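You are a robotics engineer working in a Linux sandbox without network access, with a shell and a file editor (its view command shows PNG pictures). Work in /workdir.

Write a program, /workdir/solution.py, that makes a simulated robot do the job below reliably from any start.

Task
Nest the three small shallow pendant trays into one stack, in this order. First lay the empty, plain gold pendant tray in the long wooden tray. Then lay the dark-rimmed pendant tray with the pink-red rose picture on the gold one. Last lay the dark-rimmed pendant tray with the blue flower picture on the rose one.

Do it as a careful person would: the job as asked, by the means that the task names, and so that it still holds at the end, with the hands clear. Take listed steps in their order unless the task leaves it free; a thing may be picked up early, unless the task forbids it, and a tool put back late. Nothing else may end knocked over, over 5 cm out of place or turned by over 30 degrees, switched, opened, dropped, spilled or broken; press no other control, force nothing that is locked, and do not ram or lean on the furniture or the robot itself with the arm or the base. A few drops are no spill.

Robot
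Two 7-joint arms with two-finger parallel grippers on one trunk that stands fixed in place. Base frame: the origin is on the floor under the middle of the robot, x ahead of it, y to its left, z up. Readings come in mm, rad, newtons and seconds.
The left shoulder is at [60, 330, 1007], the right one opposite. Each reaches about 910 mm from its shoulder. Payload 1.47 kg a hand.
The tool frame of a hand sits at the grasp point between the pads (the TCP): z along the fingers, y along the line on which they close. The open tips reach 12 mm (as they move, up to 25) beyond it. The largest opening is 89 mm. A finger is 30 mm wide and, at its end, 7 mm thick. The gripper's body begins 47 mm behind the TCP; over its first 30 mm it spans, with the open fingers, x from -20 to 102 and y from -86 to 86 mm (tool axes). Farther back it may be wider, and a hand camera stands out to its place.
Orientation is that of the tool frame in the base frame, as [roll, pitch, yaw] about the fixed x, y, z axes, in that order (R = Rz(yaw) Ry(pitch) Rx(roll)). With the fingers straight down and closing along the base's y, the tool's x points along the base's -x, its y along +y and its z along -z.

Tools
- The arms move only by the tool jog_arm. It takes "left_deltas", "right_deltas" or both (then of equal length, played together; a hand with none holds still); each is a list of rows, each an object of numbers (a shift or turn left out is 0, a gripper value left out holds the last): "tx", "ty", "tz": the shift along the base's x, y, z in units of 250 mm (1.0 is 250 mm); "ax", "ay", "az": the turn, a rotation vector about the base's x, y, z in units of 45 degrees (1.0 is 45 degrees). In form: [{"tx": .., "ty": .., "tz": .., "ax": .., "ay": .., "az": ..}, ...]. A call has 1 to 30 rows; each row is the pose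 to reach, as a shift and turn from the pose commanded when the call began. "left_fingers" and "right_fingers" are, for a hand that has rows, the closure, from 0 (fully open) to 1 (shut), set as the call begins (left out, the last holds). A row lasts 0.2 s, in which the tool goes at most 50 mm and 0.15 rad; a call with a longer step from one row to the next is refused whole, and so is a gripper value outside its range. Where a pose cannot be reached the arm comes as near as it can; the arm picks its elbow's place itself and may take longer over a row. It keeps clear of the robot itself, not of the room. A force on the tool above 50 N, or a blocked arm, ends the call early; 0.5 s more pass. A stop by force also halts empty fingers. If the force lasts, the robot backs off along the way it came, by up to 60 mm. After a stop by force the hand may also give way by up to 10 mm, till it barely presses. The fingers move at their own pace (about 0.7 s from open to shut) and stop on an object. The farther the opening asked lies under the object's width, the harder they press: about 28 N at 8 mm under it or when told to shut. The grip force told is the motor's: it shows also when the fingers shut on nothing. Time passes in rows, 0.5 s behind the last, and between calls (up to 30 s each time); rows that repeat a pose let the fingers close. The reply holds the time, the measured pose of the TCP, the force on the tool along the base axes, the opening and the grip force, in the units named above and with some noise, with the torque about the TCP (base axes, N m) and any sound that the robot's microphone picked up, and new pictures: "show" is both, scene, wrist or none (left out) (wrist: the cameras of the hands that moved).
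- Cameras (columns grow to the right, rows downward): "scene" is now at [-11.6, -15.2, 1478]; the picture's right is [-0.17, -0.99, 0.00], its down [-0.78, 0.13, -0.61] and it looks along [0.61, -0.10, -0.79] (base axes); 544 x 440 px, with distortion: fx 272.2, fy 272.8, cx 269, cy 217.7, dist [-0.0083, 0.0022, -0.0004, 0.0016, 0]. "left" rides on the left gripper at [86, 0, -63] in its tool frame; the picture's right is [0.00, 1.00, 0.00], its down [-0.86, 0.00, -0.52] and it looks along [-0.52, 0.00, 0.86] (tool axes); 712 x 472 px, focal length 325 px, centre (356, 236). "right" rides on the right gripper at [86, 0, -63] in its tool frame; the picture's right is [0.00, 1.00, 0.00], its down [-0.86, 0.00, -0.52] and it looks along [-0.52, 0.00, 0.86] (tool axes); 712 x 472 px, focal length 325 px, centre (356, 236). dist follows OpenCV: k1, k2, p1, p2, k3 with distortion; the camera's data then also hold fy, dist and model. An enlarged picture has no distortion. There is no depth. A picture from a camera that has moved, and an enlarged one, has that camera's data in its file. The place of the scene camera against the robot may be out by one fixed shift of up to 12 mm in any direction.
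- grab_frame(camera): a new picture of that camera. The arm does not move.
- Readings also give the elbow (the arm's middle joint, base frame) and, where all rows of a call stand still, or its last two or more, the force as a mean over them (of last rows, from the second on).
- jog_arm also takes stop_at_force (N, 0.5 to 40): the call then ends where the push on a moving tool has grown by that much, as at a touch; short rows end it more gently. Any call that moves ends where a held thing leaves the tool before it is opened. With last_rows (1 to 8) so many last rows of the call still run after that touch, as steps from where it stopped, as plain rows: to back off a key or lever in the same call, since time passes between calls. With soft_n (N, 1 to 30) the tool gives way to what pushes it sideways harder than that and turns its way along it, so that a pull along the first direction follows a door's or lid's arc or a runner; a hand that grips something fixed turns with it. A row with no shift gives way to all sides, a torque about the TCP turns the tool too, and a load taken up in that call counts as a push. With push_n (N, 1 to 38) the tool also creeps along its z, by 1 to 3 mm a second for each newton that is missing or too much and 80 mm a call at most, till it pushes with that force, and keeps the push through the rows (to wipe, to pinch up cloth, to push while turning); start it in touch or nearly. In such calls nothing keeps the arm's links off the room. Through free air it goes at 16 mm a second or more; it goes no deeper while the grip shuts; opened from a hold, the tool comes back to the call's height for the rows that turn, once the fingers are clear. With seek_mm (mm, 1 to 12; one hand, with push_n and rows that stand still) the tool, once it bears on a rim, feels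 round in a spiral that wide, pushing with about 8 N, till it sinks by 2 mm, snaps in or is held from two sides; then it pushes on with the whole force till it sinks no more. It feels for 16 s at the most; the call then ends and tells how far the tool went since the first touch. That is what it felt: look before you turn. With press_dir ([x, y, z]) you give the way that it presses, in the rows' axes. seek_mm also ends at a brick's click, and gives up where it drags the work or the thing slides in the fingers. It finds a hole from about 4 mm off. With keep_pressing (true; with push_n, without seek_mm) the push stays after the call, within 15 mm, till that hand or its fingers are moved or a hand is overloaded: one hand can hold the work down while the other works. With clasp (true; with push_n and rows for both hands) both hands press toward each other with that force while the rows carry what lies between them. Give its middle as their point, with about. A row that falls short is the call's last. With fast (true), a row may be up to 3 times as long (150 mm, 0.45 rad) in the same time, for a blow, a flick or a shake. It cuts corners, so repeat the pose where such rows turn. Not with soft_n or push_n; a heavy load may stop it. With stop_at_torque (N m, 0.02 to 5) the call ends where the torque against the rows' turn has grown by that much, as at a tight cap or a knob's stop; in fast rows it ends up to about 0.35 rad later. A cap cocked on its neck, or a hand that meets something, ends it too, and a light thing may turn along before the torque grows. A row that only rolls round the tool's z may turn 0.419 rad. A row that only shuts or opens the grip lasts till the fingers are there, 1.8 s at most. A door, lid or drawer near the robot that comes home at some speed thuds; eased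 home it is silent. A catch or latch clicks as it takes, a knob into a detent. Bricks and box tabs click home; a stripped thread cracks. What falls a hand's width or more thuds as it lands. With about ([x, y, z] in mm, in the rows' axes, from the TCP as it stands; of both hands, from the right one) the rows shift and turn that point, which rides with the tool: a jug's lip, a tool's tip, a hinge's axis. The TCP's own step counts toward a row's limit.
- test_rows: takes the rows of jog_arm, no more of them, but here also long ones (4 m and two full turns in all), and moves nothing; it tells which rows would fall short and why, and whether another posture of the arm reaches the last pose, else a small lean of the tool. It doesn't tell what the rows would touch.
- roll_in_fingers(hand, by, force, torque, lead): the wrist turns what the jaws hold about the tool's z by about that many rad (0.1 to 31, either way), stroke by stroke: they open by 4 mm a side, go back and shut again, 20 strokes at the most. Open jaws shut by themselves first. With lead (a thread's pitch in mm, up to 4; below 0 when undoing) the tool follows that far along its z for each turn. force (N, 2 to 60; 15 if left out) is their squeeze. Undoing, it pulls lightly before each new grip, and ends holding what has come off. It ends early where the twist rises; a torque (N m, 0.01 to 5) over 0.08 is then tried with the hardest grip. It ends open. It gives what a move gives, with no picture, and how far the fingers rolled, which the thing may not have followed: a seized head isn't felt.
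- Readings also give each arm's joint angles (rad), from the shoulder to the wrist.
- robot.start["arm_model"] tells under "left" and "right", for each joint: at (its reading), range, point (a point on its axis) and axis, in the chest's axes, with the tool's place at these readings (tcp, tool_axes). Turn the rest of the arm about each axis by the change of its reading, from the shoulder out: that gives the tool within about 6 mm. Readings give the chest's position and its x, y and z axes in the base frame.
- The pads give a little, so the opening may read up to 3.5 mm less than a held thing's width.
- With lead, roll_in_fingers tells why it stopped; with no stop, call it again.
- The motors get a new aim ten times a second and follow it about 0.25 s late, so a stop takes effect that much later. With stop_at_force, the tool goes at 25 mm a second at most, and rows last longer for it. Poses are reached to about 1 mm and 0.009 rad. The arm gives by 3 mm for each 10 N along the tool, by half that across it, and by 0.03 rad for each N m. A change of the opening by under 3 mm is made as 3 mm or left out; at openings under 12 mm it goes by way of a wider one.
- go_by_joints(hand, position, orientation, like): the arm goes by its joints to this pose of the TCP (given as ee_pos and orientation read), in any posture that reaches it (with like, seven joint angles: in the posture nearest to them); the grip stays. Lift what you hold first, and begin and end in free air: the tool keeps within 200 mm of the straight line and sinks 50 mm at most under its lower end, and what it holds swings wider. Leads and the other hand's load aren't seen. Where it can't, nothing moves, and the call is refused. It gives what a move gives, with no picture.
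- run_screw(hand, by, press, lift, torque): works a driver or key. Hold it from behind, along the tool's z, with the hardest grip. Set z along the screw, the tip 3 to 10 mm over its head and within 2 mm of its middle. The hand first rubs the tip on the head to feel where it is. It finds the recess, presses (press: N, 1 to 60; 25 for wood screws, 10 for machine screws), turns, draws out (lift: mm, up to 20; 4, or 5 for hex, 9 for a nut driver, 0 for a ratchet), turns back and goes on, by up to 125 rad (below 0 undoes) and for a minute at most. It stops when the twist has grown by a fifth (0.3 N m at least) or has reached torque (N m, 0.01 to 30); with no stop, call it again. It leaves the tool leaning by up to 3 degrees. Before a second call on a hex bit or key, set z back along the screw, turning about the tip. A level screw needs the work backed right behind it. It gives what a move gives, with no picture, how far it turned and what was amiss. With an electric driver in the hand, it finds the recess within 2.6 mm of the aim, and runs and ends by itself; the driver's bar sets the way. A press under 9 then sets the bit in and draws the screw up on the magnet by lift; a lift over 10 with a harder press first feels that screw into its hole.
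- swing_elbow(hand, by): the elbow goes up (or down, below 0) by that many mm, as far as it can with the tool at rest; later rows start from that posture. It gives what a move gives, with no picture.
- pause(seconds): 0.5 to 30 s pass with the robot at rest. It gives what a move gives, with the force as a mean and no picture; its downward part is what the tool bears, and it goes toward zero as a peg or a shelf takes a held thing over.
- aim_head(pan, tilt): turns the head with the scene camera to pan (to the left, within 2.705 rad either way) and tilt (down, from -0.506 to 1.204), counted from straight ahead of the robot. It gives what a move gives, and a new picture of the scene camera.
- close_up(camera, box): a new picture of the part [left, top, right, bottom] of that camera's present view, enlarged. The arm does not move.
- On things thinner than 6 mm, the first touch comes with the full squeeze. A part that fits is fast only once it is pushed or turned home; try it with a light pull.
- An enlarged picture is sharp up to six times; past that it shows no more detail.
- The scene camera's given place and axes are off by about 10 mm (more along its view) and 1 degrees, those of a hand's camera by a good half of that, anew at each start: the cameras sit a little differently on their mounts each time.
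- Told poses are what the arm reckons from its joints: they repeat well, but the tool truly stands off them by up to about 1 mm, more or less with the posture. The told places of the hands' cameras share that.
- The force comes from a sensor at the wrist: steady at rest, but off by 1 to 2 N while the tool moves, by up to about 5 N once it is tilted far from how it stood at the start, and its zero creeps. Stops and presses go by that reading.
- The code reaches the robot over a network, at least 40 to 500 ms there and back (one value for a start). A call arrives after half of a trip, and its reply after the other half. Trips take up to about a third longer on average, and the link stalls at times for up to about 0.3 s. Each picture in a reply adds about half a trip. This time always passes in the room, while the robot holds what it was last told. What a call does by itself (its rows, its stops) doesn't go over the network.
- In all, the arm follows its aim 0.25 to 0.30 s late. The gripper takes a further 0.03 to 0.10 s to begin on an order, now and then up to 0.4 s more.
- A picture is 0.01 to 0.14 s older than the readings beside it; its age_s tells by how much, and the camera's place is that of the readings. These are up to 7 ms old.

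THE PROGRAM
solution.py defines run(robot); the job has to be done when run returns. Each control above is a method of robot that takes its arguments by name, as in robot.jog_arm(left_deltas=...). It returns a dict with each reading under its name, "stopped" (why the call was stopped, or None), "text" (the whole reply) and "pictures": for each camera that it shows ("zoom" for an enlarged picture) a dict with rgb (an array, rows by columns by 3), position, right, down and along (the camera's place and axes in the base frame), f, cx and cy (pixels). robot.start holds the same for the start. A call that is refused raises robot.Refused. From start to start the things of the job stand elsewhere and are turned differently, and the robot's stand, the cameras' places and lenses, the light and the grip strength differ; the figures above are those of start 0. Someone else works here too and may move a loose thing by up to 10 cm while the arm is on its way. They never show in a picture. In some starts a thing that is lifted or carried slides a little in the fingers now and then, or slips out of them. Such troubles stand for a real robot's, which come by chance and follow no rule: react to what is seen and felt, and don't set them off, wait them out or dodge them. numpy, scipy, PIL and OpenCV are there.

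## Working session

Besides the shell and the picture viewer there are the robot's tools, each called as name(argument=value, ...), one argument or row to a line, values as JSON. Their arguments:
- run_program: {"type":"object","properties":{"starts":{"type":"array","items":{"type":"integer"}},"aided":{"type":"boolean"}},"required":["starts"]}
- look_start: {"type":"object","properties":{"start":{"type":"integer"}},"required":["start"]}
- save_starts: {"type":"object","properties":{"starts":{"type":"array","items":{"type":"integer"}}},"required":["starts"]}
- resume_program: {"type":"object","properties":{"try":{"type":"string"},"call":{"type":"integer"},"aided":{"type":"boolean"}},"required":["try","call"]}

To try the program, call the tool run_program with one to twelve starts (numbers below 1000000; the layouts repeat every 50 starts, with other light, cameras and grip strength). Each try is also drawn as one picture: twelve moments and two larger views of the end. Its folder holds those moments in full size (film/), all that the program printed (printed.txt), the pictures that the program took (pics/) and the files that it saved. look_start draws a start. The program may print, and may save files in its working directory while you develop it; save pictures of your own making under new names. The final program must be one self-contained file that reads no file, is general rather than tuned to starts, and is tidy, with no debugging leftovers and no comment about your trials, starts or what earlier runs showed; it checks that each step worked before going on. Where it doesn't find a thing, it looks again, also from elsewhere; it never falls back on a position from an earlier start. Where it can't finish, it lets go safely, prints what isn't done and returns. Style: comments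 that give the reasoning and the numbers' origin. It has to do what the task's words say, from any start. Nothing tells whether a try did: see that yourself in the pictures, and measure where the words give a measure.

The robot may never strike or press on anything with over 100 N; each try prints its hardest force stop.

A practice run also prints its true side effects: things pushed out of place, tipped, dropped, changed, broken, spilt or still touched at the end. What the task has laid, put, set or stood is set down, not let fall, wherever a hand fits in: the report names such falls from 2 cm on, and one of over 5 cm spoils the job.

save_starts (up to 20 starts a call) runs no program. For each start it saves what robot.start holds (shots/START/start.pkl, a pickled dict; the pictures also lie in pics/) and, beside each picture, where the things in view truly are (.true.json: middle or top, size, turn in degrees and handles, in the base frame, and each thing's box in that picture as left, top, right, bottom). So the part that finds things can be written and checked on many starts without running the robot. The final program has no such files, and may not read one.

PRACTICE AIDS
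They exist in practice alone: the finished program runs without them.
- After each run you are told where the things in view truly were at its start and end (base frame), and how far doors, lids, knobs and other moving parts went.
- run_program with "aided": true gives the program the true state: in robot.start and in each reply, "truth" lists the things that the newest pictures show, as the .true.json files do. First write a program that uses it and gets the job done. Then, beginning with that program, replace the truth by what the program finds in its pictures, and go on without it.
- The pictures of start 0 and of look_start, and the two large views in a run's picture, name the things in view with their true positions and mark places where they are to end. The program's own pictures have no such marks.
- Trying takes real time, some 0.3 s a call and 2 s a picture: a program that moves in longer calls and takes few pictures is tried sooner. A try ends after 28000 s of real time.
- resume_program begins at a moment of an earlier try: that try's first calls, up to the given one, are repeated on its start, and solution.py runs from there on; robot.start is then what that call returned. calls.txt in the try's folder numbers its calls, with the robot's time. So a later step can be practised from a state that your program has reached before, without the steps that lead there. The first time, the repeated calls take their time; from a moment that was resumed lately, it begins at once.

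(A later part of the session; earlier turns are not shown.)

run_program(
  starts=[1,15],
  aided=true,
)

```text
start 1: the program ran to its end; ended at 242 s after 148 calls; force stops 0; side effects: none; picture: runs/007_start1/film.png
truly, at the start (base frame, mm): empty pendant tray middle [717.0, -260.0, 761.0], turned -11.0 degrees; work tray top [709.0, 223.0, 764.0], turned 1.0 degrees; rose pendant middle [600.0, 420.0, 761.0], turned -161.0 degrees; bluebell pendant middle [629.0, -319.0, 761.0], turned -154.0 degrees; wooden work tray middle [709.0, 223.0, 767.0], turned 1.0 degrees; heat tool switch middle [830.0, -555.0, 814.0], slid to 0.0 (shut 0.0, open 10.0); craft heat tool middle [830.0, -531.0, 786.0], turned -90.0 degrees
truly, at the end (base frame, mm): empty pendant tray middle [638.0, 225.0, 765.0], turned 28.0 degrees; work tray top [710.0, 222.0, 764.0], turned 1.0 degrees; rose pendant middle [641.0, 218.0, 768.0], turned -152.0 degrees; bluebell pendant middle [642.0, 223.0, 771.0], turned -69.0 degrees
truly, parts that move: heat tool switch slides from 0 (shut) to 10 (open) mm: 0 at the start, 0 to 0 on the way, 0 at the end; punch lever turns from -18 (shut) to 8 (open) degrees: -18 at the start, -18 to -18 on the way, -18 at the end; punch drawer slides from 0 (shut) to 135 (open) mm: 0 at the start, 0 to 0 on the way, 0 at the end; punch ram slides from -18 (shut) to 8 (open) mm: -17.6 at the start, -17.6 to -17.6 on the way, -17.6 at the end
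 much as was asked; the c 
[('empty', [638.0, 225.0, 765.0], 28.0, 0), ('rose ', [641.0, 218.0, 768.0], -152.0, 0), ('blueb', [583.0, -122.0, 761.0], -119.0, 0)]
l 222.1 [ 579.5 -120.1  758.1] 20 0 err [ 0.3 -0.6  1.2] [-0.   0.   0.1] F [-0.3, -0.1, 2.3] gap 31.7 17.5 q [ 0.84  1.   -0.22  1.07  0.21  1.09 -2.89]  
l 224.4 [ 579.5 -120.1  785. ] 20 0 err [ 0.3  0.7 -2.1] [-0.   0.   0.1] F [0.0, 0.0, -0.1] gap 31.7 17.3 q [ 0.84  0.96 -0.22  1.07  0.2   1.13 -2.88]  
l 228.0 [663.4 235.5 785. ] 40 0 err [ 0.2  0.  -1.3] [-0.1  0.1 -0. ] F [-0.1, -0.4, -0.3] gap 31.7 17.5 q [ 0.53  0.71 -0.47  1.58  0.38  0.94 -2.67]  
[('empty', [638.0, 225.0, 765.0], 28.0, 0), ('rose ', [641.0, 218.0, 768.0], -152.0, 0), ('blueb', [666.0, 236.0, 786.0], -67.0, 0)]
l 229.5 [639.  221.8 785. ] 40 0 err [-0.2 -0.1 -1.6] [-0.1 -0.3 -0.2] F [0.2, -0.3, -0.1] gap 31.7 17.5 q [ 0.58  0.63 -0.47  1.71  0.35  0.88 -2.67]  
l 230.6 [639.  221.8 775. ] 40 0 err [ 0.1  0.  -2. ] [ 0.  -0.2 -0.1] F [-0.1, -0.3, 0.1] gap 31.7 17.8 q [ 0.57  0.65 -0.46  1.71  0.36  0.86 -2.67]  
l 232.1 [639.  221.8 769.2] 40 0 err [-0.1  0.7  0. ] [ 0.  -0.2 -0.1] F [0.2, -0.1, 0.1] gap 31.7 17.3 q [ 0.57  0.66 -0.45  1.71  0.36  0.85 -2.68] stopped in row 5 (left hand): the force on the tool changed by as much as was asked; the c 
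l 233.2 [639.  221.8 769.2] 40 0 err [-0.2  0.7  0. ] [ 0.  -0.2 -0.1] F [0.0, -0.1, 0.0] gap 44.8 0.0 q [ 0.57  0.66 -0.45  1.71  0.36  0.85 -2.68]  
l 234.4 [639.  221.8 812. ] 40 0 err [-0.3  0.3 -0.6] [ 0.  -0.2 -0.1] F [-0.1, 0.0, -0.4] gap 44.8 0.1 q [ 0.58  0.58 -0.47  1.69  0.32  0.94 -2.65]  
[('empty', [638.0, 225.0, 765.0], 28.0, 0), ('rose ', [641.0, 218.0, 768.0], -152.0, 0), ('blueb', [642.0, 223.0, 771.0], -69.0, 0)]
l 235.7 [639.  221.8 880. ] 40 0 err [-0.4  0.5 -0.2] [ 0.   0.  -0.1] F [-0.1, 0.0, -0.5] gap 88.8 0.0 q [ 0.58  0.5  -0.48  1.62  0.25  1.09 -2.6 ]  
l 236.6 [639.  221.8 880. ] 40 0 err [-0.2  0.4  0.2] [ 0.   0.  -0.1] F [0.0, -0.1, -0.3] gap 88.8 0.0 q [ 0.57  0.5  -0.48  1.61  0.25  1.09 -2.6 ]  
l 239.6 [330. 620. 995.] 40 0 err [-0.9  0.7  0.1] [ 0.2  0.1 -0. ] F [-0.3, -0.3, -0.4] gap 88.8 0.1 q [ 0.19 -0.45 -0.85  2.16 -0.35  1.31 -2.14]  
r 240.5 [ 330. -620.  995.] 40 0 err [-1.2 -0.1  0. ] [ 0.3 -0.3 -0. ] F [-0.3, 0.4, 0.4] gap 88.3 0.0 q [-2.83  0.52  2.21  2.15 -0.42  1.34  2.81]  
r 241.3 [ 330. -620.  995.] 40 0 err [-1.2 -0.1  0. ] [ 0.3 -0.3 -0. ] F [-0.4, 0.2, 0.2] gap 88.3 0.1 q [-2.83  0.52  2.21  2.15 -0.42  1.34  2.81]

start 15: the program ran to its end; ended at 346 s after 185 calls; force stops 0; side effects: none; picture: runs/007_start15/film.png
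truly, at the start (base frame, mm): empty pendant tray middle [797.0, -180.0, 761.0], turned 104.0 degrees; work tray top [705.0, -25.0, 764.0], turned -25.0 degrees; bluebell pendant middle [825.0, -287.0, 761.0], turned 23.0 degrees; wooden work tray middle [705.0, -25.0, 767.0], turned -25.0 degrees
truly, at the end (base frame, mm): empty pendant tray middle [646.0, -7.0, 765.0], turned 171.0 degrees; work tray top [705.0, -29.0, 764.0], turned -24.0 degrees; rose pendant middle [790.0, 308.0, 761.0], turned -56.0 degrees; bluebell pendant middle [647.0, 1.0, 768.0], turned 69.0 degrees
truly, parts that move: heat tool switch slides from 0 (shut) to 10 (open) mm: 0 at the start, 0 to 0 on the way, 0 at the end; punch lever turns from -18 (shut) to 8 (open) degrees: -18 at the start, -18 to -18 on the way, -18 at the end; punch drawer slides from 0 (shut) to 135 (open) mm: 0 at the start, 0 to 0 on the way, 0 at the end; punch ram slides from -18 (shut) to 8 (open) mm: -17.6 at the start, -17.6 to -17.6 on the way, -17.6 at the end
 -0.3] F [0.1, 0.0, -0.9] gap 31.1 22.0 q [ 0.09  1.1   0.75  1.01 -0.7   1.26 -2.12]  
r 323.2 [678.1  -4.9 785. ] 320 0 err [-4.  -0.2 -0.5] [-0.3  0.2 -0.3] F [0.0, 0.1, -1.1] gap 31.1 13.7 q [ 0.14  1.13  0.75  0.95 -0.7   1.29 -2.17]  
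[('empty', [646.0, -7.0, 765.0], 171.0, 0), ('rose ', [790.0, 308.0, 761.0], -56.0, 0), ('blueb', [675.0, -4.0, 786.0], 67.0, 0)]
r 324.7 [6.506e+02 4.000e-01 7.850e+02] 320 0 err [-4.1 -0.5 -0.1] [-0.3  0.4 -0.2] F [0.0, 0.3, -0.9] gap 31.1 22.2 q [ 0.08  1.04  0.77  1.14 -0.7   1.22 -2.13]  
r 325.7 [6.506e+02 4.000e-01 7.720e+02] 320 0 err [-4.2 -0.4 -0.4] [-0.4  0.4 -0.2] F [-0.1, -0.1, -0.6] gap 31.1 22.6 q [ 0.09  1.06  0.76  1.14 -0.7   1.2  -2.12]  
r 327.4 [6.506e+02 4.000e-01 7.667e+02] 320 0 err [-4.1 -0.2  0. ] [-0.4  0.4 -0.2] F [0.3, -0.1, -0.4] gap 31.1 22.9 q [ 0.09  1.07  0.76  1.14 -0.71  1.19 -2.12] stopped in row 6 (right hand): the force on the tool changed by as much as was asked; the  
r 328.5 [6.506e+02 4.000e-01 7.667e+02] 320 0 err [-4.1 -0.3 -0.1] [-0.4  0.4 -0.2] F [0.2, -0.3, -0.6] gap 45.5 0.1 q [ 0.09  1.07  0.76  1.14 -0.71  1.19 -2.12]  
r 329.9 [6.506e+02 4.000e-01 8.120e+02] 320 0 err [-3.9 -0.2  0.4] [-0.3  0.4 -0.2] F [0.0, 0.1, -1.1] gap 45.5 0.1 q [ 0.09  1.01  0.78  1.11 -0.67  1.27 -2.14]  
[('empty', [646.0, -7.0, 765.0], 171.0, 0), ('rose ', [790.0, 308.0, 761.0], -56.0, 0), ('blueb', [647.0, 1.0, 768.0], 69.0, 0)]
r 331.2 [6.506e+02 4.000e-01 8.800e+02] 320 0 err [-3.6 -0.8  0. ] [-0.5  0.1 -0.2] F [0.3, 0.0, -0.9] gap 88.7 0.0 q [ 0.12  0.94  0.79  1.01 -0.63  1.4  -2.17]  
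l 332.0 [330. 620. 995.] 40 0 err [ 0.1 -0.6 -2.3] [0.1 0.3 0.1] F [-0.5, -0.1, -0.2] gap 88.7 0.0 q [-0.45 -0.29 -0.32  2.17 -0.1   1.24 -2.35]  
l 332.8 [330. 620. 995.] 40 0 err [ 0.1 -0.6 -2.3] [0.1 0.3 0.1] F [-0.5, 0.0, -0.2] gap 88.7 0.0 q [-0.45 -0.29 -0.32  2.17 -0.1   1.24 -2.35]  
r 333.6 [6.506e+02 4.000e-01 8.800e+02] 320 0 err [-3.8 -0.7 -0.5] [-0.5  0.1 -0.2] F [0.2, 0.1, -0.9] gap 88.7 0.0 q [ 0.12  0.94  0.79  1.01 -0.63  1.4  -2.17]  
r 339.0 [ 499.7 -291.6  934.1] 188 0 err [-4.  -0.1 -0.3] [ 0.4 -0.1 -0.4] F [0.1, -0.2, -0.8] gap 88.7 0.1 q [-0.49 -0.12  0.55  2.17  0.08  1.06 -0.2 ]  
r 344.4 [ 348.9 -583.5  988.2] 56 0 err [-3.8 -0.7 -0.5] [-0.1 -0.  -0.2] F [0.1, -0.1, -1.0] gap 88.7 0.1 q [-1.23 -0.36  0.44  2.23  0.16  1.24  2.01]  
r 345.6 [ 330. -620.  995.] 40 0 err [-4.  -0.5 -0.4] [-0.1 -0.1 -0.2] F [0.0, 0.4, -0.7] gap 88.7 0.1 q [-1.36 -0.32  0.46  2.18  0.15  1.25  2.31]
```

```bash
cd /workdir; grep -n -A16 "^== rose pendant [01]" runs/007_start15/printed.txt | sed 's/stopped in row.*/STOP/; s/\[(.empty[^)]*), //' | cut -c1-200 | head -36;  grep "drag wanted" runs/007_start*/printed.txt; grep "^==" runs/007_start15/printed.txt; grep -c . runs/007_start15/printed.txt
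```

```text
55:== rose pendant 0 left [795.68384971 305.76322839] 736.08297618004 676.3861613998394
56-r 81.8 [6.506e+02 4.000e-01 8.800e+02] 40 0 err [-3.  -0.1  0.2] [ 0.   0.1 -0.1] F [0.2, 0.3, -0.3] gap 88.4 0.1 q [ 0.3   0.84  0.38  1.04 -0.29  1.31  2.58]  
57-r 86.4 [ 330. -620.  995.] 40 0 err [-2.4  0.6  0.4] [-0.1 -0.2 -0.2] F [0.0, 0.0, -0.1] gap 88.4 0.1 q [-0.65 -0.29 -0.16  2.18 -0.04  1.24  2.48]  
58-l 90.2 [739.6 307.6 890. ] 40 0 err [0.1 1.3 1.8] [-0.1  0.1  0.3] F [-0.4, -0.3, -0.2] gap 88.7 0.0 q [-0.12  0.86  0.29  0.95 -0.22  1.36 -2.35]  
59-('rose ', [799.0, 308.0, 761.0], -56.0, 0), ('blueb', [825.0, -287.0, 761.0], 23.0, 0)]
60-l 95.8 [739.6 307.6 890. ] 180 0 err [ 0.4 -0.5 -0.3] [-0.2  0.  -0.1] F [-0.6, 0.3, 0.0] gap 0.0 22.4 q [ 0.08  0.84 -0.09  0.96  0.08  1.35 -0.03]  
61-l 97.1 [808.8 305.3 813.1] 180 20 err [-0.5  0.3 -0.4] [-0.1  0.3  0.3] F [-0.6, -0.5, -0.7] gap 0.0 22.3 q [ 0.09  0.85 -0.09  1.28  0.1   0.66 -0.05]  
62-('rose ', [799.0, 308.0, 761.0], -56.0, 0), ('blueb', [825.0, -287.0, 761.0], 23.0, 0)]
63-l 98.9 [808.8 305.3 776.1] 180 20 err [0.6 0.5 1.2] [-0.1  0.3  0.3] F [-0.7, -0.5, -0.3] gap 0.0 22.4 q [ 0.09  0.91 -0.08  1.28  0.1   0.6  -0.05]  
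64-l 101.0 [808.8 305.3 767.5] 180 20 err [ 1.2 -0.3  0. ] [-0.1  0.3  0.3] F [-0.8, -0.7, 0.2] gap 0.0 22.1 q [ 0.09  0.93 -0.08  1.28  0.1   0.59 -0.05] STOP
65-l 104.2 [742.8 307.5 767. ] 180 20 err [ 0.5  0.2 -1.4] [-0.1  0.2  0.3] F [-0.4, -0.4, -0.2] gap 0.0 23.1 q [ 0.1   0.71 -0.07  1.68  0.11  0.4  -0.07]  
66-l 105.0 [742.8 307.5 812. ] 180 20 err [-0.4  0.5 -3.3] [-0.1  0.4  0.3] F [-0.6, -0.3, -0.6] gap 0.0 22.7 q [ 0.11  0.63 -0.08  1.68  0.09  0.49 -0.06]  
67-('rose ', [798.0, 308.0, 761.0], -56.0, 0), ('blueb', [825.0, -287.0, 761.0], 23.0, 0)]
68-drag wanted [729.63670572 307.93912167] got (array([794.68384971, 305.76322839]), 34.0)
69-l 106.4 [739.6 307.6 890. ] 180 0 err [ 0.7 -0.  -1.2] [-0.3  0.1  0.2] F [-0.3, -0.1, 0.2] gap 0.0 22.2 q [ 0.08  0.85 -0.09  0.95  0.07  1.35 -0.03]  
70:== rose pendant 1 left [794.68384971 305.76322839] 735.0835191477536 676.3861613998394
71-l 111.2 [739.6 307.6 890. ] 40 0 err [ 0.4  1.1 -1.4] [ 0.3 -0.2  0.2] F [-0.1, 0.1, 0.0] gap 88.7 0.2 q [-0.13  0.86  0.32  0.97 -0.25  1.35 -2.34]  
72-('rose ', [798.0, 308.0, 761.0], -56.0, 0), ('blueb', [825.0, -287.0, 761.0], 23.0, 0)]
73-l 115.9 [739.6 307.6 890. ] 180 0 err [ 0.8  0.3 -0.9] [-0.2  0.1  0.3] F [-0.4, 0.2, 0.1] gap 0.0 22.7 q [ 0.07  0.84 -0.07  0.95  0.06  1.35 -0.02]  
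74-l 117.3 [807.8 305.3 813.1] 180 20 err [ 0.2  0.4 -1.8] [-0.3  0.3  0.4] F [-0.7, -0.6, -0.4] gap 0.0 23.0 q [ 0.08  0.85 -0.06  1.29  0.08  0.66 -0.04]  
75-('rose ', [798.0, 308.0, 761.0], -56.0, 0), ('blueb', [825.0, -287.0, 761.0], 23.0, 0)]
76-l 119.0 [807.8 305.3 776.1] 180 20 err [0.8 0.8 0.8] [-0.4  0.2  0.4] F [-0.2, -0.3, -0.1] gap 0.0 23.1 q [ 0.07  0.91 -0.06  1.3   0.08  0.6  -0.04]  
77-l 121.0 [807.8 305.3 767.6] 180 20 err [1.3 0.6 0. ] [-0.4  0.2  0.4] F [-0.5, -0.6, 0.3] gap 0.0 21.7 q [ 0.07  0.93 -0.06  1.29  0.08  0.58 -0.04] STOP
78-l 124.2 [742.8 307.5 767.1] 180 20 err [ 0.6 -0.6 -1.7] [-0.4  0.2  0.4] F [-0.6, -0.2, -0.2] gap 0.0 22.8 q [ 0.08  0.71 -0.05  1.68  0.09  0.4  -0.05]  
79-l 125.8 [742.8 307.5 812.1] 180 20 err [ 0.4 -0.1 -2.7] [-0.4  0.2  0.4] F [-0.5, -0.4, -0.2] gap 0.0 23.1 q [ 0.09  0.63 -0.06  1.68  0.08  0.49 -0.04]  
80-('rose ', [795.0, 308.0, 761.0], -56.0, 0), ('blueb', [825.0, -287.0, 761.0], 23.0, 0)]
81-drag wanted [729.63571687 307.90912657] got (array([791.68384971, 305.76322839]), 34.0)
82-l 127.2 [739.6 307.6 890. ] 180 0 err [ 0.5 -0.  -2.7] [-0.4  0.   0.4] F [-0.6, 0.0, 0.3] gap 0.0 22.8 q [ 0.07  0.84 -0.07  0.96  0.06  1.34 -0.02]  
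83-== rose pendant 2 left [791.68384971 305.76322839] 732.0851569485527 676.3861613998394
84-l 132.8 [739.6 307.5 890. ] 40 0 err [ 0.5  0.4 -2.2] [ 0.2 -0.1  0.3] F [-0.4, 0.0, -0.3] gap 88.7 0.1 q [-0.14  0.86  0.34  0.96 -0.26  1.35 -2.33]  
85-('rose ', [795.0, 308.0, 761.0], -56.0, 0), ('blueb', [825.0, -287.0, 761.0], 23.0, 0)]
86-l 137.5 [739.6 307.5 890. ] 180 0 err [ 0.5  0.1 -1.8] [-0.3  0.   0.3] F [-0.5, -0.1, 0.1] gap 0.0 22.9 q [ 0.06  0.84 -0.06  0.96  0.05  1.34 -0.02]  
runs/007_start15/printed.txt:drag wanted [ 716.50906323 -196.22462894] got (array([ 728.86370331, -193.96472382]), 195.0)
runs/007_start15/printed.txt:drag wanted [729.63670572 307.93912167] got (array([794.68384971, 305.76322839]), 34.0)
runs/007_start15/printed.txt:drag wanted [729.63571687 307.90912657] got (array([791.68384971, 305.76322839]), 34.0)
runs/007_start15/printed.txt:drag wanted [729.63272599 307.81865016] got (array([791.68384971, 305.76322839]), 34.0)
runs/007_start15/printed.txt:drag wanted [729.63272599 307.81865016] got (array([789.68384971, 305.76322839]), 34.0)
runs/007_start15/printed.txt:drag wanted [729.63071157 307.75791992] got (array([786.68384971, 305.76322839]), 34.0)
runs/007_start15/printed.txt:drag wanted [ 729.12041924 -295.67996858] got (array([ 739.56292451, -295.68201941]), 113.0)
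== empty pendant tray 0 right [ 800.88118291 -179.03231242] 756.1059250375193 676.7345163822168
== empty pendant tray 1 right [ 728.86370331 -193.96472382] 682.5571404392225 676.7345163822168
== empty pendant tray 2 right [ 717.92541481 -154.27200656] 680.9891182146827 676.7345163822168
== rose pendant 0 left [795.68384971 305.76322839] 736.08297618004 676.3861613998394
== rose pendant 1 left [794.68384971 305.76322839] 735.0835191477536 676.3861613998394
== rose pendant 2 left [791.68384971 305.76322839] 732.0851569485527 676.3861613998394
== rose pendant 3 left [791.68384971 305.76322839] 732.0851569485527 676.3861613998394
== rose pendant 4 left [789.68384971 305.76322839] 730.08625629137 676.3861613998394
== bluebell pendant 0 right [ 826.56292451 -290.68201941] 767.5705966468275 676.7345163822168
== bluebell pendant 1 right [ 739.56292451 -295.68201941] 680.4289030938327 676.7345163822168
== bluebell pendant 2 right [ 729.         -254.46410162] 673.2508239466241 676.7345163822168
== bluebell pendant 3 right [ 706.82842712 -163.82842712] 667.8323186013904 676.7345163822168
== bluebell pendant 4 right [680.5640261 -21.815962 ] 692.8759714148266 676.7345163822168
217
```

```bash
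cd /workdir; cat > show.sh <<'E'
sed 's/stopped in row.*/STOP/; s/ q \[[^]]*\]//; s/\] \[[^]]*\] F/] F/' | cut -c1-210
E
grep -A60 "^== bluebell pendant 1" runs/007_start15/printed.txt | sed "s/\[(.empty.*blueb/blue/" | sh show.sh | grep -v "^blue.*761.0\]" | head -60; grep -E "LOST|MISSED" runs/007_*/printed.txt
```

```text
== bluebell pendant 1 right [ 739.56292451 -295.68201941] 680.4289030938327 676.7345163822168
r 220.2 [ 739.1 -295.7  890. ] 40 0 err [-3.5  0.5 -9.9] F [0.3, 0.3, -0.6] gap 88.7 0.0  
r 225.8 [ 739.1 -295.7  890. ] 205 0 err [ -3.7  -0.6 -10.2] F [0.3, 0.2, -0.8] gap 88.7 0.1  
r 229.2 [ 739.1 -295.7  890. ] 302 0 err [ -3.5  -0.  -10.5] F [0.3, 0.4, -0.3] gap 88.7 0.0  
r 230.4 [ 739.6 -295.7  797. ] 302 0 err [-3.4  0.  -9.8] F [0.4, 0.0, -0.3] gap 45.2 0.1  
r 231.9 [ 739.6 -295.7  767. ] 302 0 err [-2.7  0.1 -8.6] F [1.8, 0.1, 1.7] gap 45.2 0.0  
r 233.0 [ 739.6 -295.7  758.4] 302 0 err [-2.8  0.3  0. ] F [0.5, 0.1, 0.2] gap 45.2 0.4 STOP
r 234.6 [ 739.6 -295.7  758.4] 302 0 err [-2.8  0.3  1. ] F [0.4, 0.0, 1.5] gap 31.1 23.5  
r 236.0 [ 739.6 -295.7  785. ] 302 0 err [-4.   0.4 -0.7] F [0.2, 0.2, -1.0] gap 31.1 22.8  
r 237.3 [ 720.2 -204.2  785. ] 308 0 err [-3.4 -0.7  0. ] F [0.7, -0.1, -0.5] gap 22.0 0.1 STOP
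LOST
r 238.9 [ 720.2 -204.2  850. ] 308 0 err [-3.8 -0.3 -0.3] F [0.5, 0.2, -0.8] gap 88.7 0.0  
== bluebell pendant 2 right [ 729.         -254.46410162] 673.2508239466241 676.7345163822168
r 245.2 [ 725.6 -235.1  874.6] 143 0 err [-4.1  0.2  1. ] F [0.4, 0.2, -0.5] gap 88.7 0.2  
r 248.8 [ 729.  -254.5  890. ] 40 0 err [-4.  -1.   0.9] F [0.3, -0.1, -1.1] gap 88.7 0.1  
r 254.4 [ 729.  -254.5  890. ] 207 0 err [-3.8 -0.1  0.9] F [0.4, 0.0, -0.9] gap 88.7 0.1  
r 257.9 [ 729.  -254.5  890. ] 304 0 err [-3.8 -0.2  1. ] F [0.4, -0.2, -0.7] gap 88.7 0.1  
r 259.2 [ 729.  -254.5  797. ] 304 0 err [-4.5 -0.4  0.5] F [0.1, 0.3, -0.8] gap 45.2 0.0  
r 260.4 [ 729.  -254.5  767. ] 304 0 err [-4.3 -0.9  0.7] F [0.4, 0.1, -1.2] gap 45.2 0.1  
r 262.4 [ 729.  -254.5  758.2] 304 0 err [-4.  -0.6  0. ] F [0.9, 0.0, -0.3] gap 45.2 0.3 STOP
r 263.5 [ 729.  -254.5  758.2] 304 0 err [-3.7 -0.6  1.3] F [0.2, -0.3, 1.8] gap 31.1 22.1  
r 264.9 [ 729.  -254.5  785. ] 304 0 err [-4.1 -0.8  0.5] F [0.8, 0.0, -0.7] gap 31.1 22.3  
r 266.7 [ 702.4 -123.9  785. ] 312 0 err [-4.1 -0.8 -0.3] F [0.4, -0.1, -1.1] gap 22.0 0.1 STOP
LOST
r 267.9 [ 702.4 -123.9  850. ] 312 0 err [-4.7 -1.4 -0.3] F [0.6, -0.1, -1.0] gap 88.7 0.1  
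== bluebell pendant 3 right [ 706.82842712 -163.82842712] 667.8323186013904 676.7345163822168
r 273.4 [ 705.1 -147.9  874. ] 149 0 err [-4.  -0.6 -0.3] F [0.6, 0.3, -0.6] gap 88.7 0.1  
r 277.2 [ 706.8 -163.8  890. ] 40 0 err [-3.9 -0.7 -0.2] F [0.3, 0.1, -0.8] gap 88.7 0.0  
r 282.7 [ 706.8 -163.8  890. ] 207 0 err [-4.  -1.5 -0.4] F [0.5, 0.2, -0.7] gap 88.7 0.1  
r 286.4 [ 706.8 -163.8  890. ] 312 0 err [-3.8 -0.9 -0.4] F [0.3, 0.1, -0.5] gap 88.7 0.0  
r 287.6 [ 706.8 -163.8  797. ] 312 0 err [-3.8 -0.9  0.1] F [0.6, 0.3, -0.6] gap 45.2 0.1  
r 288.7 [ 706.8 -163.8  767. ] 312 0 err [-4.3 -0.9 -0.1] F [0.0, 0.1, -1.1] gap 45.2 0.1  
r 290.7 [ 706.8 -163.8  758.5] 312 0 err [-4. -1.  0.] F [0.0, 0.1, 0.1] gap 45.2 0.0 STOP
r 291.8 [ 706.8 -163.8  758.5] 312 0 err [-3.5 -0.5  1.2] F [0.3, 1.3, 1.8] gap 31.1 23.1  
r 293.2 [ 706.8 -163.8  785. ] 312 0 err [-4.  -1.   0.1] F [0.0, 0.2, -0.8] gap 31.1 23.9  
r 295.2 [678.3  -5.7 785. ] 320 0 err [-3.9 -0.7 -0.9] F [0.7, 0.5, -0.8] gap 22.0 0.1 STOP
blue', [677.0, -20.0, 765.0], 63.0, 0)]
LOST
r 296.5 [678.3  -5.7 850. ] 320 0 err [-4.4 -0.4 -1.1] F [0.2, 0.2, -0.6] gap 88.7 0.0  
blue', [677.0, -20.0, 765.0], 63.0, 0)]
== bluebell pendant 4 right [680.5640261 -21.815962 ] 692.8759714148266 676.7345163822168
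r 302.1 [672.9 -18.5 873.4] 156 0 err [-3.9  0.  -1. ] F [0.1, 0.1, -0.5] gap 88.7 0.0  
r 306.2 [669.  -27.5 890. ] 40 0 err [-3.7 -1.2 -0.8] F [0.4, 0.3, -0.7] gap 88.7 0.0  
blue', [677.0, -20.0, 765.0], 63.0, 0)]
r 311.7 [669.  -27.5 890. ] 207 0 err [-3.9 -0.5 -1.1] F [0.4, 0.1, -1.1] gap 88.7 0.0  
r 315.5 [669.  -27.5 890. ] 318 0 err [-3.7 -0.7 -1.4] F [0.1, 0.2, -0.9] gap 88.7 0.1  
r 316.9 [680.6 -21.8 797. ] 318 0 err [-4.6 -0.  -1.6] F [0.3, 0.3, -1.1] gap 45.2 0.0  
blue', [677.0, -20.0, 765.0], 63.0, 0)]
runs/007_start1/printed.txt:LOST
runs/007_start1/printed.txt:LOST
runs/007_start15/printed.txt:LOST
runs/007_start15/printed.txt:LOST
runs/007_start15/printed.txt:LOST
runs/007_start15/printed.txt:LOST
```

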